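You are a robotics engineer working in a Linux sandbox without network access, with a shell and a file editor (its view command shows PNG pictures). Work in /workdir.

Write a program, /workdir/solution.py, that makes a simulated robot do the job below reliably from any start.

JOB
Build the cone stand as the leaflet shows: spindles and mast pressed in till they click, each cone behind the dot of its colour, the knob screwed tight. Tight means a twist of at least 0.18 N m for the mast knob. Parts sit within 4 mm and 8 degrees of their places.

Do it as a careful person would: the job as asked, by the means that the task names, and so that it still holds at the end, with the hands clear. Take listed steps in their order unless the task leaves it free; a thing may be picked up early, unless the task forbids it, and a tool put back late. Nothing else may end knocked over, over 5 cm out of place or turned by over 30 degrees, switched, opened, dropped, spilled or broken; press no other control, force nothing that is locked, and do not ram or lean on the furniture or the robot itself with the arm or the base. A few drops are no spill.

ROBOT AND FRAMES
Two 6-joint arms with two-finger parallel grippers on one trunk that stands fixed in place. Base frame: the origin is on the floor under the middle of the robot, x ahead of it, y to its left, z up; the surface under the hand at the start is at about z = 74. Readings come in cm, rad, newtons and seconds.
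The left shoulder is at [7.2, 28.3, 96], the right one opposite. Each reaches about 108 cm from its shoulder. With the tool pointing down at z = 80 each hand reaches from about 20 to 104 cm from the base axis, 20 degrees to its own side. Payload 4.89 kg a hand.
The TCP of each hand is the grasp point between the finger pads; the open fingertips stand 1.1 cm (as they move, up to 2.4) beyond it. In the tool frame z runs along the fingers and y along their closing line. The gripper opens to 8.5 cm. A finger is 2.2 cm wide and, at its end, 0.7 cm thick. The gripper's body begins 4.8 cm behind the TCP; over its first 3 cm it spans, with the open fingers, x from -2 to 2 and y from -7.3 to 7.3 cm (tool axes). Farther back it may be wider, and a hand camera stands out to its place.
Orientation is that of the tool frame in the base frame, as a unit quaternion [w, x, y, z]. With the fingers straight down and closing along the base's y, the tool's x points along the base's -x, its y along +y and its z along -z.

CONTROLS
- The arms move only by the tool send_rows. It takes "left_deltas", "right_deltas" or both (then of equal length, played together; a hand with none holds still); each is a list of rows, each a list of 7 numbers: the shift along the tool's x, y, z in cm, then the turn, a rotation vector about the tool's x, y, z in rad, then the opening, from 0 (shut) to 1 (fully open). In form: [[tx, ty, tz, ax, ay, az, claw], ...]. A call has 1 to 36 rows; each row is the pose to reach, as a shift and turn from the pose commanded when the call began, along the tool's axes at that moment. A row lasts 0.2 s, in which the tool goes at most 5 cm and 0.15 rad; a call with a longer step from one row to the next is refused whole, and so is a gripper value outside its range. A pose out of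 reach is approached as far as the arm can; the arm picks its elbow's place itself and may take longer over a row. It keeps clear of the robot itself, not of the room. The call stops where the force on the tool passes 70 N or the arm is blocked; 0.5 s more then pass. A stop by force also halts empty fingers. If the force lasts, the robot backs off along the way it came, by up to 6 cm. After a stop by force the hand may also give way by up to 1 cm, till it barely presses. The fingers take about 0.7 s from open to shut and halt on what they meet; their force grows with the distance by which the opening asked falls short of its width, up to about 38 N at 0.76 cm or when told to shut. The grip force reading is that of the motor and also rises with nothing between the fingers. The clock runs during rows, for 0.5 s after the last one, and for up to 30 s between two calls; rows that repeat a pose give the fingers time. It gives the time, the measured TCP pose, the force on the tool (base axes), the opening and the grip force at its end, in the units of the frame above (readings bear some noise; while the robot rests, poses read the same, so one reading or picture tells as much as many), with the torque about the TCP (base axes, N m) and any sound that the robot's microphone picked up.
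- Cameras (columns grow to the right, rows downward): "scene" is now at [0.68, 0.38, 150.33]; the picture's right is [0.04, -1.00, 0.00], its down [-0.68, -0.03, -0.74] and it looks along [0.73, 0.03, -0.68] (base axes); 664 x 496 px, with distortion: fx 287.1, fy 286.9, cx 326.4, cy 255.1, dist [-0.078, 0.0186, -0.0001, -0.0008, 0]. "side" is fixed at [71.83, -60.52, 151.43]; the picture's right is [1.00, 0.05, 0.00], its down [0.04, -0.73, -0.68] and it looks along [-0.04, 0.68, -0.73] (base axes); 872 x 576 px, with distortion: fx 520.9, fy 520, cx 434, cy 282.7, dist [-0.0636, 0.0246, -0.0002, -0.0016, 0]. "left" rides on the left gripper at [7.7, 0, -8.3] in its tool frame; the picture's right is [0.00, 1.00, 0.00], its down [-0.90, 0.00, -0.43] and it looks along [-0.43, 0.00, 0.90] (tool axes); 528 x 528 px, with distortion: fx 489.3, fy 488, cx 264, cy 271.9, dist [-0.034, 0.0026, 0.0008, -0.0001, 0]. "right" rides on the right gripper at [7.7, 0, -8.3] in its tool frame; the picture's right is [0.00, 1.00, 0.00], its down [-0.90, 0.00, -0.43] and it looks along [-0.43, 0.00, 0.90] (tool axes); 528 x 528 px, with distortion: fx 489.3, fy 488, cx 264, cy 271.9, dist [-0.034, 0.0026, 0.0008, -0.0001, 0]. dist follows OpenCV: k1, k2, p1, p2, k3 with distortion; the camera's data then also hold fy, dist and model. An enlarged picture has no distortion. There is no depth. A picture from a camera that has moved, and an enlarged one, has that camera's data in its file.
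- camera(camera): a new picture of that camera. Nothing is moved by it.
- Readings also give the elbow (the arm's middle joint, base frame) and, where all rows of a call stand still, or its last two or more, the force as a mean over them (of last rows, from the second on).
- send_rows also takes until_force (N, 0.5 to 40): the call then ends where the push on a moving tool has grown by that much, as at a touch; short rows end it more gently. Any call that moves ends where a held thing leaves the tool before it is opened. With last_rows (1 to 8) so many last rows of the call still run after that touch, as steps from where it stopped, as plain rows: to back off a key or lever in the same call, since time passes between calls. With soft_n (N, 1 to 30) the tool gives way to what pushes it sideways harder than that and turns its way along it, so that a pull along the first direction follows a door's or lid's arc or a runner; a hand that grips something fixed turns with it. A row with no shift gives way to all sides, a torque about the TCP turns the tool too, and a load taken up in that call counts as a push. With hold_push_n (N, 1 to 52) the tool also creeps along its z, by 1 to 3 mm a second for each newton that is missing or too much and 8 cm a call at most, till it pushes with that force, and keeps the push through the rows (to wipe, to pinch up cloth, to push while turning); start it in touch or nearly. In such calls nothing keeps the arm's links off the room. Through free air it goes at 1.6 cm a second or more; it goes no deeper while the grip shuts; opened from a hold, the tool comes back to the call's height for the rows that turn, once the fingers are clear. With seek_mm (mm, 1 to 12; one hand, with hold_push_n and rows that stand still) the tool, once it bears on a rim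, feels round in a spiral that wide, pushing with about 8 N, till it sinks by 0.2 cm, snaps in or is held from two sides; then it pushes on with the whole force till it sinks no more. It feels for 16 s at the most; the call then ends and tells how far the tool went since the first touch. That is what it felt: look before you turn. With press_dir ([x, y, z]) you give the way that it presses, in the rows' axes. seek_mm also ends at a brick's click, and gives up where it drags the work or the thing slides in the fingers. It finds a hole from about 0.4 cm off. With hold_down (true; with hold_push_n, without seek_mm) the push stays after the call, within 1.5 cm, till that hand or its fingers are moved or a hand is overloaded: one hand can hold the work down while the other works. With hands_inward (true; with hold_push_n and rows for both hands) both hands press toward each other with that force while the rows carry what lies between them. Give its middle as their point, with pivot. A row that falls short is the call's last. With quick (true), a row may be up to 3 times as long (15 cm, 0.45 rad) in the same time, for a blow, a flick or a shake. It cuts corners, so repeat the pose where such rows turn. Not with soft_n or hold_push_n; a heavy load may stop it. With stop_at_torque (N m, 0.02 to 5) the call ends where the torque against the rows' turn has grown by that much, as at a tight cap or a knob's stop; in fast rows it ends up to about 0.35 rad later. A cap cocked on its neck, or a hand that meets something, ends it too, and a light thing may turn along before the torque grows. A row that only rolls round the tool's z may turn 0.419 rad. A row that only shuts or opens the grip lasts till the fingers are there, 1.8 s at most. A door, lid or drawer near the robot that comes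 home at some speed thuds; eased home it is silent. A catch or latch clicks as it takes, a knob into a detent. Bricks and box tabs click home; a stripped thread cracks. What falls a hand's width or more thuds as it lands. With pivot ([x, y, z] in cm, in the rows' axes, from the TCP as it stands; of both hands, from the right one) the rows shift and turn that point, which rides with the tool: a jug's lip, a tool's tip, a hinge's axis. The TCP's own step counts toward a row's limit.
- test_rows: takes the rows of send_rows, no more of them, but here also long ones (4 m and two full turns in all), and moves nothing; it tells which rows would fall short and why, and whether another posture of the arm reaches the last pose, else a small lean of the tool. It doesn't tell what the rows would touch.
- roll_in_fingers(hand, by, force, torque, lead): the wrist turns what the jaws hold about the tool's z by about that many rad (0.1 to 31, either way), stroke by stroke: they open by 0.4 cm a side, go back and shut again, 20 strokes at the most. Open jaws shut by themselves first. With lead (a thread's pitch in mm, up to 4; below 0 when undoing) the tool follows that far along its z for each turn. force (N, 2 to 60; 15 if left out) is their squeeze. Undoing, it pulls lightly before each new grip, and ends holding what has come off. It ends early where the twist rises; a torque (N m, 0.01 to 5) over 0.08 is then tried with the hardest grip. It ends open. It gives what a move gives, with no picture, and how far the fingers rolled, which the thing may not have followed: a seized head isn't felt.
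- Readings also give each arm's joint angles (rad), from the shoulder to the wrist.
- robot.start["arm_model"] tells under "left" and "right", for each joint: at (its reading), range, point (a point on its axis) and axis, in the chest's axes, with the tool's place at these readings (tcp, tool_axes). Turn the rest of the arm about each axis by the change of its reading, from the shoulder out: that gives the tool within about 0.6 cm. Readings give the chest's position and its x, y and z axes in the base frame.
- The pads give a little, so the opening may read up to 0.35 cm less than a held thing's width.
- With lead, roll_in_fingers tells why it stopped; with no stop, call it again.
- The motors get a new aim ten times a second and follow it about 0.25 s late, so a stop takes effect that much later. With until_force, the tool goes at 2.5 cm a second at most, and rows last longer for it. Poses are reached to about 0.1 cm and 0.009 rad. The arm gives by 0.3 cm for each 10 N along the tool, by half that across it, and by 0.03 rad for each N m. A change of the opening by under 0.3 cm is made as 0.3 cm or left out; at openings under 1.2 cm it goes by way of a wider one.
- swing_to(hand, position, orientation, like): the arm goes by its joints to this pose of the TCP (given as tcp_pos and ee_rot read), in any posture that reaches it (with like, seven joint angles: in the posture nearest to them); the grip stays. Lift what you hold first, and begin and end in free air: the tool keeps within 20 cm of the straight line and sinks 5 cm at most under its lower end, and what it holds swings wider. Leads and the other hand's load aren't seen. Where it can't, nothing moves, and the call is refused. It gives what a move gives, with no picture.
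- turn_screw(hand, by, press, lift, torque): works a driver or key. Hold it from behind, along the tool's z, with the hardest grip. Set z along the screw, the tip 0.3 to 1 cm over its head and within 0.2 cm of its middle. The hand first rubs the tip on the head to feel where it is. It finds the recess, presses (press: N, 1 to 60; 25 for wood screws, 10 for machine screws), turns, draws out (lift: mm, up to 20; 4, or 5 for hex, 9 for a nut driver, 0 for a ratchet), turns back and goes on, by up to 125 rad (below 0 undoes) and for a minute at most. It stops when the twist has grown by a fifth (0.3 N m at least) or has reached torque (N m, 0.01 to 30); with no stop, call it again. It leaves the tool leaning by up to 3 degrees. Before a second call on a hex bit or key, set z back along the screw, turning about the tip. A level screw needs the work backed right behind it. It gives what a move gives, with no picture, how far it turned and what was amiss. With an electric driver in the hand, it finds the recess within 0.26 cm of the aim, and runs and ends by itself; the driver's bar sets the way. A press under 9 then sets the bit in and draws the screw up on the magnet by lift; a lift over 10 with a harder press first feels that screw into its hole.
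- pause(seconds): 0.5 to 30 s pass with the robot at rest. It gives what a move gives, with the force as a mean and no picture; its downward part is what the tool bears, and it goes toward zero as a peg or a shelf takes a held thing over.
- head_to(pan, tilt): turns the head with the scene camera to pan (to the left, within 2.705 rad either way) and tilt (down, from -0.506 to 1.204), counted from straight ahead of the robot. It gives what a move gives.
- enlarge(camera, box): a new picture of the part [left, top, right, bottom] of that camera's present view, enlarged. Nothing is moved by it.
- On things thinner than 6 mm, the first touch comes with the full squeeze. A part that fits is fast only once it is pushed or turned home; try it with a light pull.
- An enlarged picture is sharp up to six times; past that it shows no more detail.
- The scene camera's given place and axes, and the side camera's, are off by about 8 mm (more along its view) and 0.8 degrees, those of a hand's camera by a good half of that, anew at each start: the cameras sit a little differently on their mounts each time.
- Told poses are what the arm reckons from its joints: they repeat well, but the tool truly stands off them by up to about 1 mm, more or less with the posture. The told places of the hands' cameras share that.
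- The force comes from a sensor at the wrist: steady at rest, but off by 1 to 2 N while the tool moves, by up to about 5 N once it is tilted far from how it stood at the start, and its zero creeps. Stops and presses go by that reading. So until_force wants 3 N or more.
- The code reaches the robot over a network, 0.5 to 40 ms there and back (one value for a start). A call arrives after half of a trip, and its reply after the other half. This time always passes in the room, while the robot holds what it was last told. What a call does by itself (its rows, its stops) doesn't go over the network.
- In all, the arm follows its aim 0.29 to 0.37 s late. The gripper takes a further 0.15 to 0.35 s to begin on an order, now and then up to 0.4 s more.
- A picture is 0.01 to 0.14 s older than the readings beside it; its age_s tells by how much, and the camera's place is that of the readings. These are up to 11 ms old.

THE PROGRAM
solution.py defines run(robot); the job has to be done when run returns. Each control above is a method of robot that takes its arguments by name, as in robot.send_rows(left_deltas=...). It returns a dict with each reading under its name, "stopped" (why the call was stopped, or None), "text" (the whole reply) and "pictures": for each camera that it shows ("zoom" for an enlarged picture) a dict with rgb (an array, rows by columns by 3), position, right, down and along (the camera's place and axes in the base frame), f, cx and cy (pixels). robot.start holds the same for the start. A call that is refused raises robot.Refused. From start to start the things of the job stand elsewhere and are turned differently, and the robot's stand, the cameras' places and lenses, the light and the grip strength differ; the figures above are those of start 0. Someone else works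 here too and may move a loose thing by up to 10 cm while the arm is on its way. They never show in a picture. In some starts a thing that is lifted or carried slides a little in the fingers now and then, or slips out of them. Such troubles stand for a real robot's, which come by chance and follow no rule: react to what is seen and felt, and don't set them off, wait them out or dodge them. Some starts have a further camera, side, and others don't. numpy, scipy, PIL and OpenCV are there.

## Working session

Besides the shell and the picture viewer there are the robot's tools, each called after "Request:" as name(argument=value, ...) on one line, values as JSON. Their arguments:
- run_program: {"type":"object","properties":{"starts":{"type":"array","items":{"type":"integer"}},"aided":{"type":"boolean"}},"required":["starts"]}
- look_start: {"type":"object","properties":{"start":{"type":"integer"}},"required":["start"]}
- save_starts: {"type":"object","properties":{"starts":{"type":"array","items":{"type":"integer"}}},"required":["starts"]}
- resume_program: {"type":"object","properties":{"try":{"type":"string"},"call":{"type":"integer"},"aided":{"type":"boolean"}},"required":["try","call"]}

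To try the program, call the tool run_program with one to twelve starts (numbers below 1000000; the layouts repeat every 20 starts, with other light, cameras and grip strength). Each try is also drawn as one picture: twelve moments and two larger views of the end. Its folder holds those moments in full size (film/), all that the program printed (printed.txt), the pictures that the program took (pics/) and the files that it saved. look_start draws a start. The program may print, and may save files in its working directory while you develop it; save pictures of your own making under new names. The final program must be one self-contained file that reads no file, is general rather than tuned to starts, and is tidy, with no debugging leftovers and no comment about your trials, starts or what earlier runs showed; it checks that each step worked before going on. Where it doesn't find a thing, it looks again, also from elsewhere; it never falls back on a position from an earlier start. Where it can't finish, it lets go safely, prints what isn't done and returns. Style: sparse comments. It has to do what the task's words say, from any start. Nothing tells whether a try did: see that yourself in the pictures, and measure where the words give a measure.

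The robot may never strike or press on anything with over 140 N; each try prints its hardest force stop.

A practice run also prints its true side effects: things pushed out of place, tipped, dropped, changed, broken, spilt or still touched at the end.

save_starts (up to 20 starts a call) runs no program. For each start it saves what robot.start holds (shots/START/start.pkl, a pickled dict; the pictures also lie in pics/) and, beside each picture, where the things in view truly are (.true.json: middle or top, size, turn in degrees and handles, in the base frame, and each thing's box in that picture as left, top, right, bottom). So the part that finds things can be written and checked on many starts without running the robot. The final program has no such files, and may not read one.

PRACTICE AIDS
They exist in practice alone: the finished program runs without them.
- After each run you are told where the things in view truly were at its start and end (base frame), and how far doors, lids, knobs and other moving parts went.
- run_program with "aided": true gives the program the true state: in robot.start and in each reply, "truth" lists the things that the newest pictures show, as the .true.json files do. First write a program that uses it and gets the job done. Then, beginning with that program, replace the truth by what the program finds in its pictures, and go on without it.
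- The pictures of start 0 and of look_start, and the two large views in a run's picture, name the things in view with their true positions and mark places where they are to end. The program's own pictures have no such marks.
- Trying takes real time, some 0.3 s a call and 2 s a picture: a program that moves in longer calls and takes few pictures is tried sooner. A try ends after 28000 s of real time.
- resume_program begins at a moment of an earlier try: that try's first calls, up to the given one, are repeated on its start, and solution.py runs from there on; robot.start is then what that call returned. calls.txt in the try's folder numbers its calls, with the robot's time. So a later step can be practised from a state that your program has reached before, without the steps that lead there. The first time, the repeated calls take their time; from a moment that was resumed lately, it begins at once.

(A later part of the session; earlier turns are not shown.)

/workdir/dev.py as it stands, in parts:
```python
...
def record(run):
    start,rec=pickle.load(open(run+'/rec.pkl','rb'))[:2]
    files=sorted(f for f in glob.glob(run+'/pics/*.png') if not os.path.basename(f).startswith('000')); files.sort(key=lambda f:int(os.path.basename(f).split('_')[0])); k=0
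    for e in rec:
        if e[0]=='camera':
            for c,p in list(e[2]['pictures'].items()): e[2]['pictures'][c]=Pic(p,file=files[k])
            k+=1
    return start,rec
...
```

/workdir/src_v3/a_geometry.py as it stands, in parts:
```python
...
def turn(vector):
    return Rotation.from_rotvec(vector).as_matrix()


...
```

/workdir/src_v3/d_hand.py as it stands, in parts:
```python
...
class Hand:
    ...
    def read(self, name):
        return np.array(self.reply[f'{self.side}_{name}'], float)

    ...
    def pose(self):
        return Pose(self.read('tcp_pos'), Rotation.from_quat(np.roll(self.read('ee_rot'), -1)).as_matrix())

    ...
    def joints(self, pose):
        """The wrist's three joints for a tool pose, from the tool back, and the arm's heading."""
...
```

```bash
cd /workdir; cat src/a_geometry.py src/b_shapes.py
```

```text
"""Builds the cone stand as its leaflet shows. Lengths are in cm, angles in rad."""
import contextlib
import functools
import itertools
import re

import cv2
import numpy as np
from scipy import ndimage
from scipy.optimize import least_squares
from scipy.spatial.transform import Rotation

UP = np.array([0., 0., 1.])
FLAT = np.array([1., 1., 0.])
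DOWN = np.diag([-1., 1., -1.])


class Trouble(Exception):
    """A step went wrong and may be tried again."""


class BaseMoved(Trouble):
    pass


class GiveUp(Trouble):
    pass


def turn(vector):
    return Rotation.from_rotvec(vector).as_matrix()


def rotvec(matrix):
    return Rotation.from_matrix(matrix).as_rotvec()


def spin(angle):
    return turn([0, 0, angle])


def pitch(angle):
    return turn([0, angle, 0])


def norm(vectors):
    return np.linalg.norm(vectors, axis=-1)


def unit(vectors):
    return vectors / (norm(vectors)[..., None] + 1e-12)


def wrap(angle):
    return (angle + np.pi) % (2 * np.pi) - np.pi


def swing(start, end):
    """The shortest rotation vector between two directions."""
    axis = np.cross(start, end)
    return unit(axis) * np.arctan2(norm(axis), start @ end)


def angle_between(first, second):
    return np.arccos(np.clip(first @ second, -1, 1))


def first(items):
    return items[0]


class Pose:
    def __init__(self, p=(0, 0, 0), R=np.eye(3)):
        self.p, self.R = np.array(p, float), R

    def __matmul__(self, other):
        return Pose(self.place(other.p), self.R @ other.R)

    @property
    def axis(self):
        return self.R[:, 2]

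    def inverse(self):
        return Pose(-self.p @ self.R, self.R.T)

    def place(self, points):
        return np.asarray(points) @ self.R.T + self.p

    def local(self, points):
        return (points - self.p) @ self.R

    def shifted(self, shift):
        return Pose(self.p + shift, self.R)

    def raised(self, height):
        return self.shifted(height * UP)

    def at_height(self, z):
        return self.raised(z - self.p[2])


def turns(count):
    return [Pose(R=spin(2 * np.pi * k / count)) for k in range(count)]


# Shapes. Each part's origin is the middle of its foot, with z along its axis.

def circle(radius, z, count):
    angle = (np.arange(count) + 0.5) * 2 * np.pi / count
    return np.c_[radius * np.cos(angle), radius * np.sin(angle), np.full(count, z)]


def line(start, end, spacing):
    count = int(np.clip(norm(end - start) / spacing, 3, 20))
    share = (np.arange(count) + 0.5) / count
    return start + share[:, None] * (end - start), np.tile(unit(end - start), (count, 1))


class Drum:
    """An upright frustum; with no height, a circle drawn on a face."""

    def __init__(self, low, high, radius, top_radius=None, at=(0, 0), rims=(0, 1)):
        self.z, self.r, self.at = (low, high), (radius, top_radius or radius), np.r_[at, 0.]
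        self.solid = high > low
        self.rims = rims if self.solid else (0,)

    def gap(self, points):
        z = points[..., 2]
        out = np.hypot(points[..., 0] - self.at[0], points[..., 1] - self.at[1])
        return np.maximum(out - np.interp(z, self.z, self.r), np.maximum(self.z[0] - z, z - self.z[1]))

    def edges(self, eye):
        for k in self.rims:
            rim = circle(self.r[k], self.z[k], int(16 + 10 * self.r[k]))
            yield rim + self.at, unit(np.cross(UP, rim))
        x, y, z = eye - self.at
        if self.z[1] - self.z[0] > 0.5:
            slope = np.diff(self.r)[0] / np.diff(self.z)[0]
            cosine = (self.r[0] + slope * (z - self.z[0])) / max(np.hypot(x, y), 1e-6)
            for side in (-1, 1) if abs(cosine) < 1 else ():
                out = spin(np.arctan2(y, x) + side * np.arccos(cosine))[:, 0]
                yield line(*(self.at + r * out + h * UP for h, r in zip(self.z, self.r)), 0.3)

    def skin(self, spacing):
        rings = [(r, self.z[1]) for r in np.arange(0, self.r[1], spacing)]
        rings += np.linspace(*zip(self.r, self.z), int(np.diff(self.z)[0] / spacing) + 2).tolist()
        return np.vstack([circle(r, z, int(7 * r / spacing) + 1) for r, z in rings]) + self.at

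    def probes(self, margin):
        heights = np.interp([0.2, 0.5, 0.8], [0, 1], self.z)
        radii = np.interp(heights, self.z, self.r)
        radii = radii + margin if margin else radii * 0.6
        return np.vstack([circle(r, z, 6) for r, z in zip(radii, heights)]) + self.at


class Block:
    """An upright box; with no height, a rectangle drawn on a face."""

    def __init__(self, low, high, length, width=None, at=(0, 0)):
        self.half = np.array([length, width or length, high - low]) / 2
        self.middle = np.r_[at, (low + high) / 2]
        self.solid = high > low

    def gap(self, points):
        out = np.abs(points - self.middle) - self.half
        return np.maximum(np.maximum(out[..., 0], out[..., 1]), out[..., 2])

    def edges(self, eye):
        corners = np.unique(list(itertools.product(*zip(-self.half, self.half))), axis=0)
        for start, end in itertools.combinations(corners, 2):
            if np.count_nonzero(start - end) == 1 and norm(start - end) > 0.5:
                yield line(self.middle + start, self.middle + end, 0.35)

    def skin(self, spacing):
        axes = [np.linspace(-h, h, int(2 * h / spacing) + 2) for h in self.half]
        points = np.stack(np.meshgrid(*axes), -1).reshape(-1, 3) + self.middle
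        return points[self.gap(points) > -1e-6]

    def probes(self, margin):
        shares = np.array([s for s in itertools.product((-1, -0.4, 0.4, 1), (-1, 1), (-0.4, 0.6))])
        shares[:, 1] *= 1 if margin else np.sign(shares[:, 0] ** 2 - 0.5) * 0.3 + 0.7
        shares = shares if self.half[0] >= self.half[1] else shares[:, [1, 0, 2]]
        return self.middle + shares * (self.half + FLAT * (margin or -0.3 * np.sqrt(self.half.min())))


class Shape:
    """A union of drums and blocks; the first is the body that has the colour."""

    def __init__(self, *pieces, colour=None, spacing=0.3):
        self.pieces, self.colour = pieces, colour
        self.solids = [piece for piece in pieces if piece.solid]
        self.skin = np.vstack([piece.skin(spacing) for piece in self.solids])
        self.bounds = self.skin.min(0), self.skin.max(0)
        self.middle = np.mean(self.bounds, 0)
        self.radius = norm(self.skin - self.middle).max() + 0.1

    def colour_at(self, pose):
        """Polished metal mirrors what is round it while it stands, and the ceiling when it lies."""
        return 'white' if self.colour == 'metal' and pose.axis[2] < 0.9 else self.colour

    def edges(self, eye):
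        return [np.vstack(column) for column in zip(*(e for piece in self.pieces for e in piece.edges(eye)))]

    def contains(self, points, margin):
        inside = np.ones(points.shape[:-1], bool)
        for k in range(3):
            inside &= np.abs(points[..., k] - self.middle[k]) < self.bounds[1][k] - self.middle[k] + margin
        inside[inside] = np.min([piece.gap(points[inside]) for piece in self.solids], 0) < margin
        return inside


class Group:
    """Shapes fixed to one another."""

    def __init__(self, members):
        self.members = members
        skin = np.vstack([pose.place(shape.skin) for shape, pose in members])
        self.middle = (skin.min(0) + skin.max(0)) / 2
        self.radius = norm(skin - self.middle).max()

    def edges(self, eye):
        found = [(pose, *shape.edges(pose.local(eye))) for shape, pose in self.members]
        return np.vstack([pose.place(p) for pose, p, _ in found]), np.vstack([t @ pose.R.T for pose, _, t in found])

    def contains(self, points, margin):
        return np.any([shape.contains(pose.local(points), margin) for shape, pose in self.members], 0)


class Squeezed:
    """A soft shape, scaled along its axes."""

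    def __init__(self, shape, scale):
        self.shape, self.scale, self.middle, self.radius = shape, np.array(scale), shape.middle, shape.radius

    def edges(self, eye):
        return [vectors * self.scale for vectors in self.shape.edges(eye / self.scale)]

    def contains(self, points, margin):
        return self.shape.contains(points / self.scale, margin)


FULL_OPENING = 8.5
PALM = Shape(Block(-8, -5.3, 4, 14.6), Drum(-16, -8, 4.2), Block(-11.8, -7.7, 17, 4, at=(2.4, 0)), spacing=0.9)
TOP_TILTS = np.arange(-3, 4) * 0.15
ALL_TILTS = np.arange(-19, 21) * np.pi / 20


def fingertip(width):
    """How far the fingertips stand beyond the TCP."""
    return 1.1 + 0.91 * (np.sqrt(5.715 ** 2 - (width / 2 - 0.45) ** 2) - 4.27)


@functools.lru_cache(maxsize=64)
def fingers(width, opening):
    """The room that the fingers take on their way between two openings."""
    tip, sweep, pieces = fingertip(width), (opening - width) / 2, []
    for side in -1, 1:
        for low, high, breadth, thickness in ((tip - 0.6, tip, 2.2, 0.7), (tip - 4, tip - 0.6, 2.2, 1.45),
                                              (-4.8, tip - 3.9, 3.6, 3.1)):
            pieces.append(Block(low, high, breadth, thickness + sweep, at=(0, side * (width + sweep + thickness) / 2)))
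    return Shape(*pieces, spacing=0.5)


class Grip:
    """The tool's pose in a part's frame that puts a point of the part at some depth between the fingers."""

    def __init__(self, point, R, width, depth, room):
        self.point, self.width, self.depth = point, width, depth
        self.opening = min(width + room, FULL_OPENING)
        self.pose = Pose(point - R[:, 2] * (fingertip(width) - depth), R)

    def fits(self, width):
        return abs(width - self.width) < 0.35 + 0.08 * min(self.width, 4)


class Kind:
    """A kind of part. Heights count from its foot.

    bands: the heights at which it can be gripped, the usual one first, each with its width there
    depth, play: how far behind the fingertips that height lies, and how much higher it may be held
    entry: how far above its seat it meets what it goes onto or into
    sides: in how many turns about its axis it is alike
    rests: the tilts of its axis at which it can lie when it has fallen
    held: its shape as it shows in the hand
    pusher: the opening with which the fingertips bear on its top"""

    def __init__(self, name, shape, bands, depth, play, entry, sides=24, rests=(), held=None, pusher=0., squeeze=0.,
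                 clicks=False):
        self.name, self.shape, self.held, self.length = name, shape, held or shape, shape.bounds[1][2]
        self.bands, self.width, self.depth, self.play, self.entry = bands, bands[0][1], depth, play, entry
        self.sides, self.alike, self.rests = sides, turns(sides), rests
        self.pusher, self.squeeze, self.clicks = pusher, squeeze, clicks

    def resting(self, tilt):
        """Its pose on the origin at this tilt."""
        skin = self.shape.skin @ pitch(tilt).T
        return Pose(-(pitch(tilt) @ self.shape.middle) * FLAT - skin[:, 2].min() * UP, pitch(tilt))

    def stances(self, z, tilt):
        """The poses that look different in which it rests at height z with this tilt."""
        headings = turns(int(14 * self.shape.radius) + 8)
        if abs(np.sin(tilt)) < 0.01:
            headings = {1: headings, 4: turns(12)[:3]}.get(self.sides, turns(1))
        return [heading.raised(z) @ self.resting(tilt) for heading in headings]

    def approaches(self, tilts):
        return [turned.R @ DOWN @ pitch(tilt) for turned in turns(2 if self.sides == 1 else 1) for tilt in tilts]

    def grips(self, upright):
        """Grips from above, or for a fallen part from any side and, if it is round and short, by its two ends."""
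        bands, tilts = (self.bands[:1], TOP_TILTS) if upright else (self.bands, ALL_TILTS)
        grips = [Grip(height * UP, R, width, self.depth, room)
                 for (height, width), R, room in itertools.product(bands, self.approaches(tilts), (1.7, 0.9))]
        if not upright and self.sides > 4 and self.rests and self.length < FULL_OPENING - 0.2:
            grips += [Grip(self.shape.middle + [0, aside, 0], pitch(np.pi / 2) @ spin(twist), self.length, 0.5, 1)
                      for aside in (-0.9, -0.5, 0, 0.5, 0.9) for twist in (np.pi / 2, -np.pi / 2)]
        return [grip for grip in grips if not PALM.contains(grip.pose.local(self.shape.skin), 0.3).any()]

    def pushes(self):
        return [Grip(self.length * UP, R, self.pusher, 0, 0) for R in self.approaches(TOP_TILTS)]


PLATE, SOCKET_TOP, SHOULDER, CONE_TOP = 1.6, 5.6, 15.0, 10.7
HOLES = [(u, -1.4) for u in (-7.5, 0, 7.5)]
DOTS = [(u, -5.2) for u in (-7.5, 0, 7.5)]
SOCKET = (0, 3.9)
CONE_COLOURS = 'red', 'yellow', 'blue'

BASE = Shape(Block(0, PLATE, 23, 12), Block(PLATE, SOCKET_TOP, 3, at=SOCKET),
             Block(SOCKET_TOP, SOCKET_TOP, 1.45, at=SOCKET),
             *(Drum(PLATE, PLATE, 0.43, at=hole) for hole in HOLES),
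             *(Drum(PLATE, PLATE, 0.55, at=dot) for dot in DOTS), colour='white')
BASE_MARKS = np.array([(*mark, PLATE) for mark in HOLES + DOTS] + [(*SOCKET, SOCKET_TOP)])

ROD = Drum(1.2, 7.75, 0.6, rims=(0,)), Drum(7.75, 8.2, 0.6, 0.42, rims=(1,))
SPINDLE = Kind('spindle', Shape(*ROD, Drum(0, 1.2, 0.4, rims=()), colour='white'),
               bands=[(6.7, 1.2), (4.6, 1.2), (2, 1.2)], depth=1, play=0.2, entry=1.2, rests=[np.pi / 2], clicks=True,
               held=Shape(*ROD, Drum(0.25, 1.2, 0.4, rims=(0,)), Drum(0, 0.25, 0.28, 0.4, rims=(0,))))
FELT = Shape(Drum(0, 0.6, 2.8, 2.77), Drum(0.6, 0.6, 0.66), colour='black')
PAD = Kind('felt pad', FELT, bands=[(0.3, 5.4)], depth=0.8, play=0.7, entry=7, pusher=2.2, squeeze=5.05,
           held=Squeezed(FELT, [0.988, 0.92, 1]))
HOLDER = Kind('cone holder', Shape(Drum(0, 2.8, 1.55, 1.28, rims=(0,)), Drum(2.8, 3.1, 1.28, 1.15, rims=(1,)),
                                   Drum(3.1, 3.1, 0.655), Drum(0, 0, 0.655), colour='grey'),
              bands=[(1.5, 2.95)], depth=0.8, play=0.6, entry=6.4, rests=[1.667, np.pi], pusher=1.6)
CONES = {colour: Kind(f'{colour} cone',
                      Shape(Drum(0.35, 7.55, 2.6, 2.2, rims=(0,)), Drum(7.55, 7.85, 2.2, 2.05, rims=(1,)),
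                            Drum(0, 0.35, 2.68, rims=(0,)), Drum(7.85, 8.5, 1.25, rims=(1,)), Drum(8.5, 8.5, 0.82),
                            colour=colour),
                      bands=[(6.6, 4.75), (4.3, 4.95), (2, 5.15)], depth=1, play=0.6, entry=6.4, rests=[1.635, np.pi])
         for colour in CONE_COLOURS}
MAST = Kind('mast', Shape(Block(0, SHOULDER, 1.38), Block(SHOULDER, 17.05, 0.98), Drum(17.05, 17.9, 0.28, rims=()),
                          Drum(17.9, 18.1, 0.28, 0.21, rims=(1,)), colour='metal'),
            bands=[(13.7, 1.4), (11, 1.4), (8.5, 1.4), (6, 1.4)], depth=1, play=0.2, entry=4, sides=4,
            rests=[np.pi / 2], clicks=True)
GUIDE = Kind('thread guide', Shape(Block(0, 1.1, 1.6, 18, at=(5.25, 0)), Block(0, 1.1, 3.3, 1.58, at=(2.8, 0)),
                                   Block(0, 2.2, 2.36), Block(2.2, 2.2, 1.06), Block(0, 0, 1.06), colour='teal'),
             bands=[(1.3, 2.4)], depth=0.9, play=0.6, entry=3.1, sides=1, rests=[np.pi / 2, 2.92], pusher=1.3)
KNOB = Kind('knob', Shape(Drum(0.45, 1.6, 1.39, 1.37), Drum(0, 0.45, 0.83, rims=(0,)), Drum(1.6, 1.6, 0.335),
                          Drum(0, 0, 0.335), colour='black'),
            bands=[(1.05, 2.7)], depth=0.5, play=0.4, entry=0.9, rests=[np.pi / 2, np.pi])
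KIT = {**dict.fromkeys(CONES.values(), 1), MAST: 1, PAD: 3, SPINDLE: 3, HOLDER: 3, GUIDE: 1, KNOB: 1}
STANDS = {PAD: Shape(Drum(-0.8, 0, 1.6)), MAST: Shape(Block(0, 2.7, 3))}
MAST_IN_STAND = Shape(*MAST.shape.pieces, *STANDS[MAST].pieces, colour='metal')


class Part:
    def __init__(self, kind):
        self.kind, self.shape = kind, kind.shape
        self.pose, self.seat = None, None
        self.last_seen, self.hunts, self.tried_grips = None, 0, []

    def lose(self, near):
        self.pose, self.last_seen, self.hunts = None, near, 0

    @property
    def middle(self):
        return self.pose.place(self.shape.middle)

    @property
    def upright(self):
        return self.pose.axis[2] > 0.9

    @property
    def span(self):
        heights = self.pose.place(self.shape.skin)[:, 2]
        return heights.min(), heights.max()
```

```bash
cd /workdir; cat src/f_scene.py; cat devtail.py
```

```text
# What is where

TABLE_MIDDLE = np.array([70., 0, 74])
LIKELY, SURE = 0.29, 0.37


def slack(kind, pose, shift, height, lean=0.001):
    free_to_turn = kind.sides < 24 or abs(pose.axis[2]) < 0.9
    return [shift, shift, height, lean, lean, 0.1 if free_to_turn else 0.001]


def quality(kind, sighting):
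    """How surely a sighting is the part. The ends of a lying rod show little, so its sides count too."""
    lying_rod = kind.clicks and sighting.pose.axis[2] < 0.9
    return (sighting.match + sighting.worst) / 2 - 0.04 if lying_rod else sighting.worst


def measure(kind, guesses, views, others, shift, height, tipped=None, **options):
    """Fits a part to the views, and lets it lean, from the pose tipped if given, where that matches clearly better."""
    sightings = []
    for shape in [kind.shape] + [MAST_IN_STAND] * int(kind is MAST and guesses[0].axis[2] > 0.9):
        best = max((fit(shape, guess, views, slack(kind, guess, shift, height), others, **options) for guess in guesses),
                   key=lambda sighting: sighting.match)
        guess = tipped or best.pose
        leaning = fit(shape, guess, views, slack(kind, guess, shift, height + 0.1, 0.2), others, **options)
        gain = leaning.match + leaning.worst - best.match - best.worst
        sightings.append(leaning if gain > (0.1 if tipped else 0.2) else best)
    return max(sightings, key=lambda sighting: sighting.worst)


class Scene:
    def __init__(self):
        self.parts = [Part(kind) for kind, count in KIT.items() for _ in range(count)]
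        self.base, self.table, self.stands, self.doubtful_spots, self.first_views = None, None, [], [], []

    def loose(self, kind=None):
        return [part for part in self.parts if part.seat is None and part.pose is not None and kind in (None, part.kind)]

    def missing(self, kind):
        return [part for part in self.parts if part.kind is kind and part.pose is None]

    def seated_on(self, pose):
        return [part for part in self.seated() if norm((part.pose.p - pose.p) * FLAT) < 1]

    def bodies(self, but=()):
        placed = [(part.shape, part.pose) for part in self.parts if part.pose is not None and part not in but]
        return [(BASE, self.base), *placed]

    def relief(self, but=(), floor=0.):
        return Relief(self.table.heights(floor), self.bodies(but) + self.stands)

    def relief_round(self, part):
        return self.relief([part, *self.seated_on(part.pose)], part.span[0])

    def set_base(self, pose):
        self.base = Pose(pose.p, turn(swing(pose.axis, UP)) @ pose.R)
        for part in self.seated():
            part.pose = self.base @ part.seat

    def seated(self, kinds=KIT):
        return [part for part in self.parts if part.seat is not None and part.kind in kinds]

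    def stand(self, parts):
        return Group([(BASE, Pose())] + [(part.shape, part.seat) for part in parts])

    def find_base(self, views, centre, radius, others=()):
        stances = [turned.raised(self.table.z if self.table else TABLE_MIDDLE[2]) for turned in turns(72)]
        stand = self.stand(self.seated())
        for view in views:
            sightings = [fit(stand, pose, [view], [0.5, 0.5, 0.7, 0.002, 0.002, 0.05], others, widths=WIDE, seen=0.4)
                         for pose in search(BASE, view, stances, centre, radius)]
            best = max(sightings, key=lambda sighting: sighting.match, default=None)
            if best and best.match > (0.38 if self.seated() else 0.48):
                self.set_base(best.pose)
                return True
        return False

    def track_base(self, view, carried=()):
        """Measures the stand anew, by the parts that have no play, and gives its pose as this view shows it."""
        fixed = self.seated([SPINDLE, MAST, GUIDE])
        stand, others, best = self.stand(fixed), [*self.bodies(but=fixed)[1:], *carried], None
        for shift in sorted(square_grid(0.6, 0.6), key=norm):
            sighting = fit(stand, self.base.shifted(shift), [view], [0.4, 0.4, 0.1, 0.002, 0.002, 0.02], others,
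                           widths=WIDE, seen=0.05)
            best = sighting if best is None or sighting.match > best.match else best
            if best.match > 0.48:
                break
        if best.match < 0.25:
            raise BaseMoved('the base is not where it was')
        self.set_base(best.pose)
        return best.pose

    def doubts(self, point):
        return sum(norm(point - spot) < 1.5 for spot in self.doubtful_spots)

    def doubt(self, part):
        self.doubtful_spots.append(part.middle)
        part.lose(part.middle)

    def has_twin(self, kind, pose, but=None):
        """Whether this is a part that is known already."""
        return any(norm(part.middle - pose.place(kind.shape.middle)) < (1.7 if part.seat is None else 2.6)
                   for part in self.loose(kind) + self.seated([kind]) if part is not but)

    def could_rest(self, kind, pose, relief):
        """Whether a part would be borne there, without being in another thing or behind the leaflet."""
        skin, core = pose.place(kind.shape.skin), pose.place(kind.shape.pieces[0].probes(0))
        inside = np.any([shape.contains(other.local(core), -0.1) for shape, other in self.bodies()], 0)
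        return (skin[:, 2].min() > self.table.z - 0.6 and relief.clearance(skin, 0.75) < 2.4 and inside.mean() < 0.3
                and self.table.leaflet[cells(pose.place(kind.shape.middle))] < 2 and not self.has_twin(kind, pose))

    def grounded(self, kind, pose):
        """Raises a standing part that was measured as sunk into the table or the base."""
        on_base = BASE.contains(self.base.local(pose.at_height(self.table.z + 1).p[None]), 0)[0]
        sunk = self.table.z + on_base * PLATE - pose.place(kind.shape.skin)[:, 2].min()
        return pose.raised(sunk) if abs(pose.axis[2]) > 0.99 and 0 < sunk < 0.6 else pose

    def handicap(self, kind, sighting):
        """Counts against a find that one view alone shows, that has misled before, or whose edges were always there."""
        pose, handicap = sighting.pose, 0.05 * (len(sighting.matches) < 2)
        if kind.clicks and pose.axis[2] < 0.9:
            old = fit(kind.shape, pose, self.first_views, slack(kind, pose, 0.1, 0.1), widths=(1.5, 0.8), seen=0.5)
            handicap += max(old.match - 0.18, 0)
        return handicap + 0.07 * self.doubts(pose.place(kind.shape.middle))

    def find(self, kind, views, centre, radius, floors, tilts, more_views=()):
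        """Gives poses to the parts of this kind that have none, as far as the pictures show them."""
        missing, shape, others, relief, found = self.missing(kind), kind.shape, self.bodies(), self.relief(), []
        known = [other.place(body.middle) for body, other in others]

        def best_finds(least):
            kept = []
            for score, pose in sorted(found, key=first, reverse=True):
                middle = pose.place(shape.middle)
                if score > least and all(norm(middle - other.place(shape.middle)) > kind.width + 0.5 for other in kept):
                    kept.append(pose)
            return kept[:len(missing)]

        for floor, tilt, view in itertools.product(floors, tilts, views):
            if len(best_finds(SURE)) == len(missing):
                break
            taken = np.array(known + [pose.place(shape.middle) for pose in best_finds(SURE)])
            stances, look = kind.stances(self.table.z + floor, tilt), MAST_IN_STAND if (kind, tilt) == (MAST, 0) else shape
            for pose in search(look, view, stances, centre, radius, others, self.table.leaflet):
                if norm(taken - pose.place(shape.middle)).min() < 1.2:
                    continue
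                rough = fit(look, pose, [view], slack(kind, pose, 0.7, 1), others, seen=0.4)
                if quality(kind, rough) < 0.15 or tint(shape, rough.pose, view) < 0.4:
                    continue
                tipped = None if more_views else triangulate(shape, rough.pose, view, views, others)
                fine = measure(kind, [rough.pose], [*views, *more_views], others, 0.7, 1, tipped, widths=WIDE, seen=0.45)
                if self.could_rest(kind, fine.pose, relief):
                    handicap = self.handicap(kind, fine) + 0.03 * (tilt > 0)
                    found.append(((quality(kind, rough) + 2 * quality(kind, fine)) / 3 - handicap, fine.pose))
        for part, pose in zip(missing, best_finds(LIKELY)):
            part.pose = self.grounded(kind, pose)
        for part, pose in zip(missing, best_finds(0.2)):
            part.last_seen = pose.place(shape.middle) if part.last_seen is None else part.last_seen

    def take_stock(self, views, close_views):
        self.table = Table(views + close_views, self.base)
        for kind in KIT:
            on_left = kind in (PAD, SPINDLE, HOLDER)
            self.find(kind, views[::-1] if on_left else views, TABLE_MIDDLE, 60, [1.7 if kind is PAD else 0.6],
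                      [0] if kind is MAST else [0, *kind.rests], close_views)

    def note_supports(self):
        """Infers the stands and the trays' heights from the parts on them."""
        for part in self.loose():
            floor = part.span[0] - self.table.z
            if part.kind in STANDS and part.upright and floor > (2 if part.kind is PAD else 0.4):
                self.stands.append((STANDS[part.kind], part.pose))
        self.table.mark_thin([part.middle for part in self.loose() if part.kind not in (PAD, SPINDLE, HOLDER)
                              and abs(part.span[0] - self.table.z - THIN_TRAY) < 0.4])

    def review(self, views, centre):
        """Follows loose parts that these views show to have been moved."""
        for part in self.loose():
            old, kind = part.pose, part.kind
            sighting = fit(part.shape, old, views, slack(kind, old, 0.3, 0.3), self.bodies(but=[part]), seen=0.6)
            if len(sighting.matches) == len(views) and quality(kind, sighting) < 0.2 and not self.missing(kind):
                part.pose = None
                self.find(kind, views, centre, 22, [0.6], [0, *kind.rests])
                part.pose = part.pose or old

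    def examine(self, part, views):
        """Measures a loose part's pose from close by, as far as the views can show it."""
        shape, others = part.shape, self.bodies(but=[part])
        views = [view for view in views if view.outline(shape, part.pose, others)[2] > 0.25]
        if not views:
            return
        body = part.pose.place(shape.pieces[0].probes(0).mean(0))
        guesses = [part.pose] + (search(shape, views[0], [part.pose], body, 2, count=1) if len(views) == 1 else [])
        best = measure(part.kind, guesses, views, others, 0.3, 0.3, widths=(6, 3, 1.5, 0.8))
        off_colour = tint(shape, best.pose, views[0]) < 0.25 and best.match < 0.5
        unlike = quality(part.kind, best) < LIKELY - 0.03 or best.matches[-1] < 0.2 or off_colour
        if unlike or self.has_twin(part.kind, best.pose, but=part):
            self.doubt(part)
            raise Trouble(f'the {part.kind.name} is not where it was')
        part.pose = self.grounded(part.kind, best.pose)

    def resting_places(self, kind):
        """Lists of poses on the bare mat in front of the base: standing if the part can, else lying or leaning."""
        relief = self.relief()
        crowded = cv2.dilate(np.uint8(relief.layers[..., -1] > self.table.z + 0.1), disc(3))
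        spots = self.table.points[::16, ::16][crowded[::16, ::16] == 0]
        spots = spots[np.argsort(norm(spots - self.base.p + [22, 0, 0]))][:12:2]
        for tilt in [*kind.rests[:1], 1.1] if kind.clicks else [0, *kind.rests[:1]]:
            rests = [heading @ kind.resting(tilt) @ side for heading in turns(12)
                     for side in turns(2 if tilt and kind.sides > 1 else 1)]
            for spot in spots:
                goals = [rest.shifted(spot) for rest in rests]
                if goals := [goal for goal in goals if relief.clearance(goal.place(kind.shape.skin), 1.5) > -0.05]:
                    yield goals


# ---- development wrapper
import pickle, time, sys, traceback
np.set_printoptions(precision=2, suppress=True, linewidth=250)
LOG = open('log.txt', 'w') if 'QUIET' not in globals() else sys.stdout
REC, NOW = [], [0, 0]
def log(*a): print('%3d %5.1f' % (len(REC), NOW[0]), *a, file=LOG, flush=True)
def pp(p): return 'None' if p is None else '%s ax%s yaw%.0f' % (p.p, p.axis, np.degrees(np.arctan2(p.R[1, 0], p.R[0, 0])))
class Spy:
    def __init__(s, robot): s.r, s.start, s.Refused = robot, robot.start, robot.Refused
    def camera(s, **k):
        r = s.r.camera(**k); q = dict(r); q['pictures'] = {c: {a: b for a, b in p.items() if a != 'rgb'} for c, p in r['pictures'].items()}
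        REC.append(('camera', k, q)); log('  cam', k['camera'], sum(e[0] == 'camera' for e in REC) - 1); return r
    def __getattr__(s, name):
        def call(**k):
            if NOW[0] > globals().get('CAP', 1500): raise SystemError('time cap')
            r = getattr(s.r, name)(**k); REC.append((name, k, {a: b for a, b in r.items() if a != 'pictures'})); NOW[0] = r.get('t', NOW[0])
            side = 'left' if 'left_deltas' in k or k.get('hand') == 'left' else 'right'
            extra = [l for l in r['text'].split('\n') if l and not l.startswith(('t:', 'left_', 'right_', 'chest', 'head', 'left joints', 'right joints'))]
            rows = k.get(side + '_deltas', [[]])
            log('  mv', side[0], len(rows), np.array(rows[-1]), *['%s=%s' % (a, b) for a, b in k.items() if 'deltas' not in a and a != 'press_dir'], '->', np.array(r[side + '_tcp_pos']), 'F', np.array(r[side + '_wrist_force']), 'Tz', r[side + '_torque'][2], 'w', r[side + '_gripper_width'], *[e[:170] for e in extra])
            return r
        return call
def _wrap(cls, name, show=None):
    f = getattr(cls, name)
    def g(self, *a, **k):
        t = time.process_time()
        try: r = f(self, *a, **k)
        except Trouble as e:
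            if not hasattr(e, 'logged'): e.logged = 1; log('!!', name, type(e).__name__, e); print('%.0f' % NOW[0], name, e)
            raise
        if show: log(name, show(self, r, *a), '(%.1fs)' % (time.process_time() - t))
        return r
    setattr(cls, name, g)
FITS = []
_fit = fit
def fit(shape, guess, views, *a, **k):
    s = _fit(shape, guess, views, *a, **k); FITS.append((shape, guess, views, s)); del FITS[:-40]; return s
def ms(n): return np.array([f[3].match for f in FITS[-n:]])
def ws(n): return np.array([f[3].worst for f in FITS[-n:]])
B, S = Builder, Scene
NAMES = {'cone holder': 'cone holder', 'mast': 'square mast', 'knob': 'mast knob'}
def truth_near(name, point):
    T = sum([e[2].get('truth') or [] for e in REC if e[0] == 'camera'][-2:], [])
    T = [t for t in T if t['name'] == ('embroidery cone' if name.endswith(' cone') else NAMES.get(name, name))]
    if not T: return ''
    t = min(T[::-1], key=lambda t: norm(t['centre'] - point))
    return 'ERR%s tilt%s yaw%s' % (point - t['centre'], t['tilt'], t['yaw'])
_fs = follow_slide
def follow_slide(*a):
    del FITS[:]; s = _fs(*a); sc = np.array([(f[3].match + f[3].worst) / 2 for f in FITS])
    FS[:] = ['%.2f/%.2f n%d first%.2f best%.2f' % (s.match, s.worst, len(sc), sc[0], sc.max())]; return s
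FS = ['']
def held_log(s, r, h, v):
    return 'hold %s %s %s' % (pp(h.hold), FS[0], truth_near(h.load.kind.name, (v.tool @ h.hold).place(h.load.shape.middle)))
def gp(g): return 'z%.1f tilt%.2f w%.1f/%.1f' % (g.point[2], angle_between(g.pose.axis, -UP), g.width, g.opening)
_wrap(S, 'find', lambda s, r, kind, *a: (kind.name, [pp(p.pose) + (' ' + truth_near(kind.name, p.middle) if p.pose else '') for p in s.parts if p.kind is kind and p.seat is None]))
_wrap(S, 'find_base', lambda s, r, *a: (r, pp(s.base)))
_wrap(B, 'calibrate', lambda s, r, h: (h.side, len(r), h.mount.p - MOUNT.p, pp(s.scene.base)))
_wrap(S, 'track_base', lambda s, r, *a: '%s m%s w%s' % (pp(r), ms(1), ws(1)))
_wrap(S, 'examine', lambda s, r, p, v: '%s %s m%s w%s tint%.2f %s' % (p.kind.name, pp(p.pose), ms(2), ws(2), tint(p.shape, p.pose, v[0]), truth_near(p.kind.name, p.middle)))
_wrap(B, 'ways_to_take', lambda s, r, p: (p.kind.name, len(r), r and round(r[0][0], 1)))
_take = B.take
def take(s, p, h, g, t): log('plan', p.kind.name, h.side, gp(g), pp(p.pose @ t @ g.pose)); return _take(s, p, h, g, t)
B.take = take
_wrap(B, 'take', lambda s, r, p, h, *a: 'hold %s w%.2f' % (pp(h.hold), h.width))
_wrap(B, 'check_hold', held_log)
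_wrap(B, 'insert', lambda s, r, h, goal, n: '%s try%d left%.2f %s' % (r, n, (h.pose @ h.hold).p[2] - goal.p[2], h.sounds))
_wrap(B, 'sits', lambda s, r, h, p, seat: '%s m%s w%s off%s' % (r, ms(1), ws(1), FITS[-1][3].pose.place(p.shape.middle) - FITS[-1][1].place(p.shape.middle)))
_wrap(B, 'finish', lambda s, r, p, *a: '==== DONE ' + p.kind.name)
for n in 'tighten', 'move_aside': _wrap(B, n, lambda s, r, *a: r)
_wrap(Hand, 'is_fast', lambda s, r: r)
for n in 'screw', 'hunt', 'recover', 'survey', 'push_home', 'make_room', 'refind_base', 'set_down': _wrap(B, n, lambda *a: 'ok')
_wrap(B, 'advance')
_run = run
def run(robot):
    t = time.time()
    try: _run(Spy(robot))
    except BaseException: log(traceback.format_exc()); raise
    finally:
        if 'QUIET' not in globals(): pickle.dump((robot.start, REC), open('rec.pkl', 'wb'))
        log('real %.0f cpu %.0f' % (time.time() - t, time.process_time()))
```

```bash
cd /workdir; ls runs | tail -20; ls runs/023_start17; sed -n 135,160p runs/023_start17/calls.txt | cut -c1-400; cat dev.py | head -80
```

```text
014_start7
015_start0
015_start7
016_start7
017_start11
017_start16
018_start11
018_start16
019_start16
019_start7
020_start10
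020_start6
021_start10
021_start6
022_start0
022_start5
023_start12
023_start14
023_start15
023_start17
cal.pkl
calls.txt
film
film.png
log.txt
pics
printed.txt
rec.pkl
solution.py
135 265.8 s camera
136 269.9 s send_rows
137 269.9 s camera
138 271.3 s send_rows
139 272.6 s send_rows
140 275.1 s send_rows
141 276.4 s send_rows
142 278.6 s send_rows
143 282.7 s send_rows
144 284.4 s send_rows
145 284.5 s camera
146 286.0 s send_rows
147 288.9 s send_rows
148 290.4 s send_rows
149 291.6 s send_rows
150 293.4 s send_rows
151 294.7 s send_rows
152 296.2 s send_rows
153 297.8 s send_rows
154 301.7 s send_rows
155 303.2 s send_rows
156 306.7 s send_rows
157 309.0 s send_rows
158 310.3 s send_rows
159 311.6 s send_rows
160 313.1 s send_rows
import pickle,json,numpy as np,cv2,glob,time,sys
np.set_printoptions(precision=3,suppress=True,linewidth=200)
for f in sorted(glob.glob('/workdir/src/*.py')): exec(compile(open(f).read(),f,'exec'))
STARTS=[0,1,2,3,4,5,8,9,11,13,16,18]
class FakeHand:
    def __init__(s,side): s.side=side; s.mount=MOUNT
    def set(s,last):
        s.pose=Pose(last[s.side+'_tcp_pos'],Rotation.from_quat(np.roll(last[s.side+'_ee_rot'],-1)).as_matrix()); s.width=last[s.side+'_gripper_width']; return s
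def load(path,mounts=None):
    start,rec=pickle.load(open(path,'rb')); H={k:FakeHand(k) for k in ('left','right')}; V=[]
    for e in rec:
        side,last,r=e[:3]; v=View(H[side].set(last),r['pictures'][side]); v.tag=e[3] if len(e)>3 else 'cal'; v.truth=r.get('truth'); v.raw=r['pictures'][side]['rgb']; V.append(v)
    for h in H.values():
        c=[v for v in V if v.hand is h][0].tones; h.mat_tone=np.median(c[(c[...,0]<-.1)&(c[...,1]<.1)],0)
    if mounts:
        for k in H: H[k].mount=Pose(*mounts[k])
    return start,H,V
def load13(s): return load(f'/workdir/runs/013_start{s}/rec.pkl',pickle.load(open(f'/workdir/cal/{s}.pkl','rb')))
NAMES={'cone stand base':'base','spindle':'spindle','felt pad':'pad','cone holder':'holder','embroidery cone':'cone','square mast':'mast','thread guide':'guide','mast knob':'knob'}
def truths(T):
    out=[]; cones=iter(CONE_COLOURS)
    for t in T:
        k=NAMES[t['name']]; p=np.r_[t['centre'][:2],t['foot_top_z'][0]]; R=spin(np.radians(t['yaw']))
        sh=BASE if k=="base" else ({"spindle":SPINDLE,"pad":PAD,"holder":HOLDER,"mast":MAST,"guide":GUIDE,"knob":KNOB}.get(k) or CONES[next(cones)]).shape
        if k=='guide': p=p+R@[0,2.45,0]; R=R@spin(-np.pi/2)
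        out.append((k,sh,Pose(p,R),t))
    return out
def draw(view,items,around=None,half=None,size=400,others=()):
    if around is None: c=np.array([263.5,263.5]); h=264
    else: c=view.project(np.array(around)); h=half*489/norm(view.camera.p-around)
    k=size/(2*h); M=np.array([[k,0,size/2-k*c[0]],[0,k,size/2-k*c[1]]])
    im=cv2.warpAffine(view.raw,M,(size,size),flags=cv2.INTER_CUBIC)
    for sh,po in items:
        pts,n,_=view.outline(sh,po,others)
        for u in view.project(pts): cv2.circle(im,tuple(np.round((M@np.r_[u,1])*16).astype(int)),14,(255,0,255),-1,cv2.LINE_AA,4)
    return im
def label(im,t): cv2.putText(im,t,(3,14),0,.45,(0,0,0),3); cv2.putText(im,t,(3,14),0,.45,(255,255,0),1); return im
def sheet(ims,cols,path='/workdir/v/a.png'):
    while len(ims)%cols: ims.append(ims[0]*0)
    cv2.imwrite(path,np.vstack([np.hstack(ims[i:i+cols]) for i in range(0,len(ims),cols)])[...,::-1])
import os,copy
class Pic(dict):
    def __missing__(s,k):
        if k=='rgb': return cv2.imread(s['file'])[...,::-1].copy()
        raise KeyError(k)
def record(run):
    start,rec=pickle.load(open(run+'/rec.pkl','rb'))[:2]
    files=sorted(f for f in glob.glob(run+'/pics/*.png') if not os.path.basename(f).startswith('000')); files.sort(key=lambda f:int(os.path.basename(f).split('_')[0])); k=0
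    for e in rec:
        if e[0]=='camera':
            for c,p in list(e[2]['pictures'].items()): e[2]['pictures'][c]=Pic(p,file=files[k])
            k+=1
    return start,rec
class Replay:
    class Refused(Exception): pass
    def __init__(s,run): s.start,s.rec=record(run); s.i=0
    def __getattr__(s,name):
        def call(**k):
            e=s.rec[s.i]; s.i+=1; assert e[0]==name,(s.i,e[0],name); return e[2]
        return call
def runviews(run):
    """views of a run by call number, the builder after calibration (parts not found), truth at the start"""
    start,rec=record(run); r=Replay(run); b=Builder(r); b.scene.take_stock=lambda *a,**k:None; cache=run+'/cal.pkl'
    H={h.side:h for h in b.hands}; V={}
    if os.path.exists(cache): m=pickle.load(open(cache,'rb'))
    else:
        b.survey()
        m={k:(h.mount.p,h.mount.R,h.mat_tone) for k,h in H.items()}; m['base']=b.scene.base.p,b.scene.base.R; m['n']=r.i; pickle.dump(m,open(cache,'wb'))
    b=Builder(r); H={h.side:h for h in b.hands}
    for k,h in H.items(): h.mount=Pose(*m[k][:2]); h.mat_tone=m[k][2]
    b.scene.set_base(Pose(*m['base']))
    class Lazy(dict):
        def __getitem__(s,i):
            v=dict.__getitem__(s,i)
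            if not isinstance(v,View):
                h,reply,p=v; old=h.reply; h.reply=reply; v=View(h,p); v.raw=p['rgb']; v.truth=rec[i-1][2].get('truth'); h.reply=old; s[i]=v
            return v
    V=Lazy()
    for i,e in enumerate(rec):
        if e[0]=='camera':
```

```bash
cd /workdir; cat > t_arm.py <<'E'
from dev import *
run=sys.argv[1]; start,rec=record(run)
class R_: pass
r=R_(); r.start=start
H={s:Hand(r,s) for s in ('left','right')}
h=H['right']
print({k:np.array(v) for k,v in start['arm_model']['right'].items()})
print(h.links,h.wrist_aside,h.wrist_ahead,h.tool_length,h.shoulder)
def fk(side,q):
    m=start['arm_model'][side]; P=np.array(m['point'],float); A=np.array(m['axis'],float); tcp=np.array(m['tcp'],float); at=np.array(m['at'])
    for i in range(len(at)):
        Rm=turn(A[i]*(q[i]-at[i])); P[i+1:]=(P[i+1:]-P[i])@Rm.T+P[i]; A[i+1:]=A[i+1:]@Rm.T; tcp=(tcp-P[i])@Rm.T+P[i]
    return P+start['chest position'],A,tcp+start['chest position']
for i in range(int(sys.argv[2]),int(sys.argv[3])):
    e=rec[i-1]
    if e[0]=='camera': continue
    h.reply=e[2]; q=h.read('joint angles'); P,A,t=fk('right',q)
    print(i,'tcp',h.pose.p,'axis',h.pose.axis,'q',q,'elbow',h.read('elbow'))
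    print('   model wrist,knuckle,end',*h.joints(h.pose)[:3]); print('   fk',P[3:],t)
    print('   ',[l for l in e[2]['text'].split('\n') if 'lean' in l or 'block' in l])
E
python3 t_arm.py runs/023_start17 136 156
```

```text
{'at': array([0.133, 0.223, 0.   , 1.597, 1.82 , 1.571, 0.134]), 'range': array([[-2.967,  2.967],
       [-1.658,  1.955],
       [ 0.   ,  0.   ],
       [ 0.035,  2.862],
       [-1.152,  4.765],
       [-2.967,  2.967],
       [-3.054,  3.054]]), 'point': array([[  6.  , -42.  ,   0.  ],
       [  4.16, -28.32,   0.  ],
       [  4.16, -28.32,   0.  ],
       [ 15.2 , -40.06,  41.45],
       [ 52.86, -35.  ,  31.81],
       [ 51.17, -22.42,  31.81],
       [ 61.1 , -21.09,  21.83]]), 'axis': array([[ 0.   ,  0.   ,  1.   ],
       [-0.133,  0.991,  0.   ],
       [ 0.   ,  0.   ,  0.   ],
       [-0.133,  0.991,  0.   ],
       [ 0.133, -0.991,  0.   ],
       [-0.991, -0.133, -0.001],
       [ 0.001,  0.   , -1.   ]]), 'slides': array([False, False, False, False, False, False, False]), 'tcp': array([ 61.11, -21.09,   7.62]), 'tool_axes': array([[-1.   ,  0.001, -0.001],
       [ 0.001,  1.   ,  0.   ],
       [ 0.001,  0.   , -1.   ]])}
[42.498 39.202] 13.398127999999998 10.05734640050291 24.178071999999997 [  6.01 -42.    95.99]
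136 tcp [ 78.01 -14.51  80.64] axis [-0.193  0.269 -0.944] q [0.098 0.899 0.    1.126 1.852 1.281 0.764] elbow [ 39.11 -38.01 122.39]
   model wrist,knuckle,end [ 82.667 -21.004 103.459] [ 72.808 -21.973 105.195] [ 74.118 -35.307 105.195]
   fk [[ 39.042 -38.048 122.44 ]
 [ 74.098 -34.593 105.237]
 [ 72.853 -21.961 105.237]
 [ 80.743 -18.317  94.082]] [ 78.007 -14.501  80.67 ]
    []
138 tcp [ 77.94 -14.83  80.66] axis [-0.193  0.269 -0.944] q [0.094 0.895 0.    1.133 1.855 1.281 0.761] elbow [ 38.98 -38.21 122.62]
   model wrist,knuckle,end [ 82.597 -21.324 103.479] [ 72.736 -22.253 105.227] [ 73.993 -35.592 105.227]
   fk [[ 38.952 -38.19  122.573]
 [ 73.97  -34.881 105.264]
 [ 72.776 -22.244 105.265]
 [ 80.68  -18.631  94.109]] [ 77.96  -14.804  80.697]
    []
139 tcp [ 77.92 -14.71  80.56] axis [-0.193  0.269 -0.944] q [0.096 0.897 0.    1.133 1.857 1.281 0.763] elbow [ 38.98 -38.09 122.5 ]
   model wrist,knuckle,end [ 82.577 -21.204 103.379] [ 72.717 -22.149 105.123] [ 73.994 -35.486 105.123]
   fk [[ 38.997 -38.119 122.506]
 [ 73.974 -34.743 105.128]
 [ 72.755 -22.109 105.128]
 [ 80.652 -18.48   93.973]] [ 77.923 -14.659  80.561]
    []
140 tcp [ 77.92 -14.71  78.44] axis [-0.193  0.269 -0.944] q [0.096 0.922 0.    1.145 1.894 1.281 0.763] elbow [ 39.72 -38.1  121.69]
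   model wrist,knuckle,end [ 82.577 -21.204 101.259] [ 72.717 -22.149 103.003] [ 73.994 -35.486 103.003]
   fk [[ 39.646 -38.057 121.668]
 [ 73.959 -34.744 103.001]
 [ 72.74  -22.11  103.002]
 [ 80.637 -18.482  91.846]] [ 77.909 -14.66   78.434]
    []
141 tcp [ 77.92 -14.71  78.44] axis [-0.193  0.269 -0.944] q [0.096 0.922 0.    1.145 1.894 1.281 0.763] elbow [ 39.72 -38.1  121.69]
   model wrist,knuckle,end [ 82.577 -21.204 101.259] [ 72.717 -22.149 103.003] [ 73.994 -35.486 103.003]
   fk [[ 39.646 -38.057 121.668]
 [ 73.959 -34.744 103.001]
 [ 72.74  -22.11  103.002]
 [ 80.637 -18.482  91.846]] [ 77.909 -14.66   78.434]
    []
142 tcp [ 77.9  -14.69  93.52] axis [-0.193  0.269 -0.944] q [0.096 0.782 0.    0.993 1.602 1.281 0.763] elbow [ 35.8  -38.4  126.08]
   model wrist,knuckle,end [ 82.557 -21.184 116.339] [ 72.697 -22.132 118.082] [ 73.978 -35.468 118.082]
   fk [[ 35.75  -38.432 126.142]
 [ 73.959 -34.744 118.189]
 [ 72.74  -22.11  118.189]
 [ 80.637 -18.482 107.034]] [ 77.909 -14.66   93.622]
    []
143 tcp [70.66 -9.69 93.56] axis [ 0.897 -0.315 -0.311] q [0.518 0.822 0.    1.738 3.67  2.372 0.346] elbow [ 32.69 -25.99 124.91]
   model wrist,knuckle,end [ 48.976  -2.076 101.07 ] [45.078 -4.298 92.069] [ 51.715 -15.937  92.069]
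   fk [[ 32.706 -25.979 124.92 ]
 [ 51.411 -15.31   92.162]
 [ 45.125  -4.283  92.16 ]
 [ 57.955  -5.23   98.031]] [70.701 -9.71  93.628]
    []
144 tcp [70.73 -9.78 84.88] axis [ 0.893 -0.322 -0.314] q [0.518 1.002 0.    1.693 3.794 2.377 0.354] elbow [ 36.7  -23.7  118.89]
   model wrist,knuckle,end [49.138 -1.984 92.469] [45.172 -4.246 83.508] [ 51.809 -15.885  83.508]
   fk [[ 36.769 -23.663 118.88 ]
 [ 51.473 -15.275  83.521]
 [ 45.187  -4.248  83.519]
 [ 58.062  -5.209  89.289]] [70.75  -9.778 84.812]
    []
146 tcp [70.53 -9.62 83.56] axis [ 0.896 -0.317 -0.311] q [0.522 1.03  0.    1.686 3.822 2.375 0.34 ] elbow [ 37.3  -23.21 117.89]
   model wrist,knuckle,end [48.87  -1.944 91.078] [44.954 -4.192 82.092] [ 51.625 -15.812  82.092]
   fk [[ 37.239 -23.228 117.868]
 [ 51.262 -15.153  82.162]
 [ 44.932  -4.151  82.16 ]
 [ 57.78   -5.063  87.998]] [70.519 -9.539 83.573]
    []
147 tcp [70.54 -9.59 82.26] axis [ 0.895 -0.314 -0.316] q [0.52  1.054 0.    1.677 3.831 2.374 0.346] elbow [ 37.7  -23.02 117.01]
   model wrist,knuckle,end [48.9   -1.987 89.907] [44.936 -4.258 80.947] [ 51.596 -15.883  80.947]
   fk [[ 37.723 -23.035 116.988]
 [ 51.296 -15.255  81.043]
 [ 44.988  -4.24   81.041]
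 [ 57.866  -5.151  86.812]] [70.576 -9.653 82.329]
    []
148 tcp [70.54 -9.62 82.21] axis [ 0.895 -0.316 -0.314] q [0.52  1.059 0.    1.674 3.833 2.374 0.346] elbow [ 37.8  -23.02 116.8 ]
   model wrist,knuckle,end [48.89  -1.986 89.798] [44.949 -4.245 80.825] [ 51.61  -15.869  80.825]
   fk [[ 37.813 -22.983 116.803]
 [ 51.324 -15.239  80.826]
 [ 45.016  -4.224  80.825]
 [ 57.894  -5.135  86.596]] [70.605 -9.637 82.113]
    ['the right forearm leant on something, up to 26 N']
149 tcp [70.62 -9.58 82.43] axis [ 0.898 -0.316 -0.306] q [0.52  1.059 0.    1.67  3.841 2.375 0.347] elbow [ 37.8 -22.9 116.8]
   model wrist,knuckle,end [48.907 -1.929 89.818] [45.058 -4.139 80.792] [ 51.727 -15.759  80.792]
   fk [[ 37.813 -22.983 116.803]
 [ 51.449 -15.167  80.889]
 [ 45.141  -4.153  80.887]
 [ 57.956  -5.107  86.79 ]] [70.71  -9.596 82.417]
    ['the right forearm leant on something, up to 147 N', 'stopped in row 4 (right hand): the arm was blocked (forearm on something outside); the commanded pose is now the measured one']
150 tcp [70.74 -9.59 83.13] axis [ 0.898 -0.315 -0.308] q [0.52  1.044 0.    1.676 3.831 2.374 0.346] elbow [ 37.5  -23.12 117.41]
   model wrist,knuckle,end [49.036 -1.971 90.576] [45.166 -4.183 81.561] [ 51.815 -15.814  81.561]
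   fk [[ 37.539 -23.14  117.356]
 [ 51.454 -15.164  81.585]
 [ 45.146  -4.149  81.584]
 [ 57.969  -5.092  87.472]] [70.721 -9.57  83.086]
    ['the right forearm leant on something, up to 35 N']
151 tcp [70.74 -9.59 83.13] axis [ 0.898 -0.315 -0.308] q [0.52  1.044 0.    1.676 3.831 2.374 0.346] elbow [ 37.5  -23.12 117.41]
   model wrist,knuckle,end [49.036 -1.971 90.576] [45.166 -4.183 81.561] [ 51.815 -15.814  81.561]
   fk [[ 37.539 -23.14  117.356]
 [ 51.454 -15.164  81.585]
 [ 45.146  -4.149  81.584]
 [ 57.969  -5.092  87.472]] [70.721 -9.57  83.086]
    []
152 tcp [70.72 -9.59 89.72] axis [ 0.898 -0.315 -0.308] q [0.52  0.904 0.    1.721 3.735 2.374 0.346] elbow [ 34.59 -24.8  122.3 ]
   model wrist,knuckle,end [49.016 -1.971 97.166] [45.146 -4.184 88.151] [ 51.797 -15.814  88.151]
   fk [[ 34.64  -24.8   122.273]
 [ 51.437 -15.174  88.185]
 [ 45.129  -4.159  88.184]
 [ 57.956  -5.099  94.061]] [70.705 -9.58  89.667]
    []
153 tcp [70.74 -9.58 93.66] axis [ 0.898 -0.315 -0.308] q [0.52  0.824 0.    1.733 3.669 2.374 0.346] elbow [ 32.69 -25.89 124.91]
   model wrist,knuckle,end [ 49.036  -1.961 101.106] [45.166 -4.174 92.091] [ 51.817 -15.804  92.091]
   fk [[ 32.724 -25.897 124.858]
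 [ 51.493 -15.142  92.164]
 [ 45.185  -4.128  92.163]
 [ 58.002  -5.073  98.062]] [70.758 -9.549 93.685]
    []
154 tcp [ 72.49 -10.46  93.73] axis [-0.004 -0.    -1.   ] q [0.26  0.635 0.    1.255 1.887 1.571 0.077] elbow [ 30.19 -34.92 130.2 ]
   model wrist,knuckle,end [ 72.586 -10.451 117.908] [ 62.866 -13.033 117.948] [ 66.306 -25.982 117.948]
   fk [[ 30.188 -34.843 130.204]
 [ 66.156 -25.266 117.898]
 [ 62.89  -13.001 117.898]
 [ 72.532 -10.438 107.876]] [ 72.484 -10.453  93.666]
    []
155 tcp [ 72.5  -10.34  87.77] axis [ 0.004  0.    -1.   ] q [0.262 0.688 0.    1.33  2.019 1.573 0.07 ] elbow [ 31.9 -34.3 128.9]
   model wrist,knuckle,end [ 72.404 -10.349 111.948] [ 62.689 -12.951 111.908] [ 66.155 -25.893 111.908]
   fk [[ 31.89  -34.334 128.82 ]
 [ 66.027 -25.172 111.864]
 [ 62.737 -12.912 111.864]
 [ 72.418 -10.339 101.882]] [ 72.432 -10.367  87.672]
    []
```

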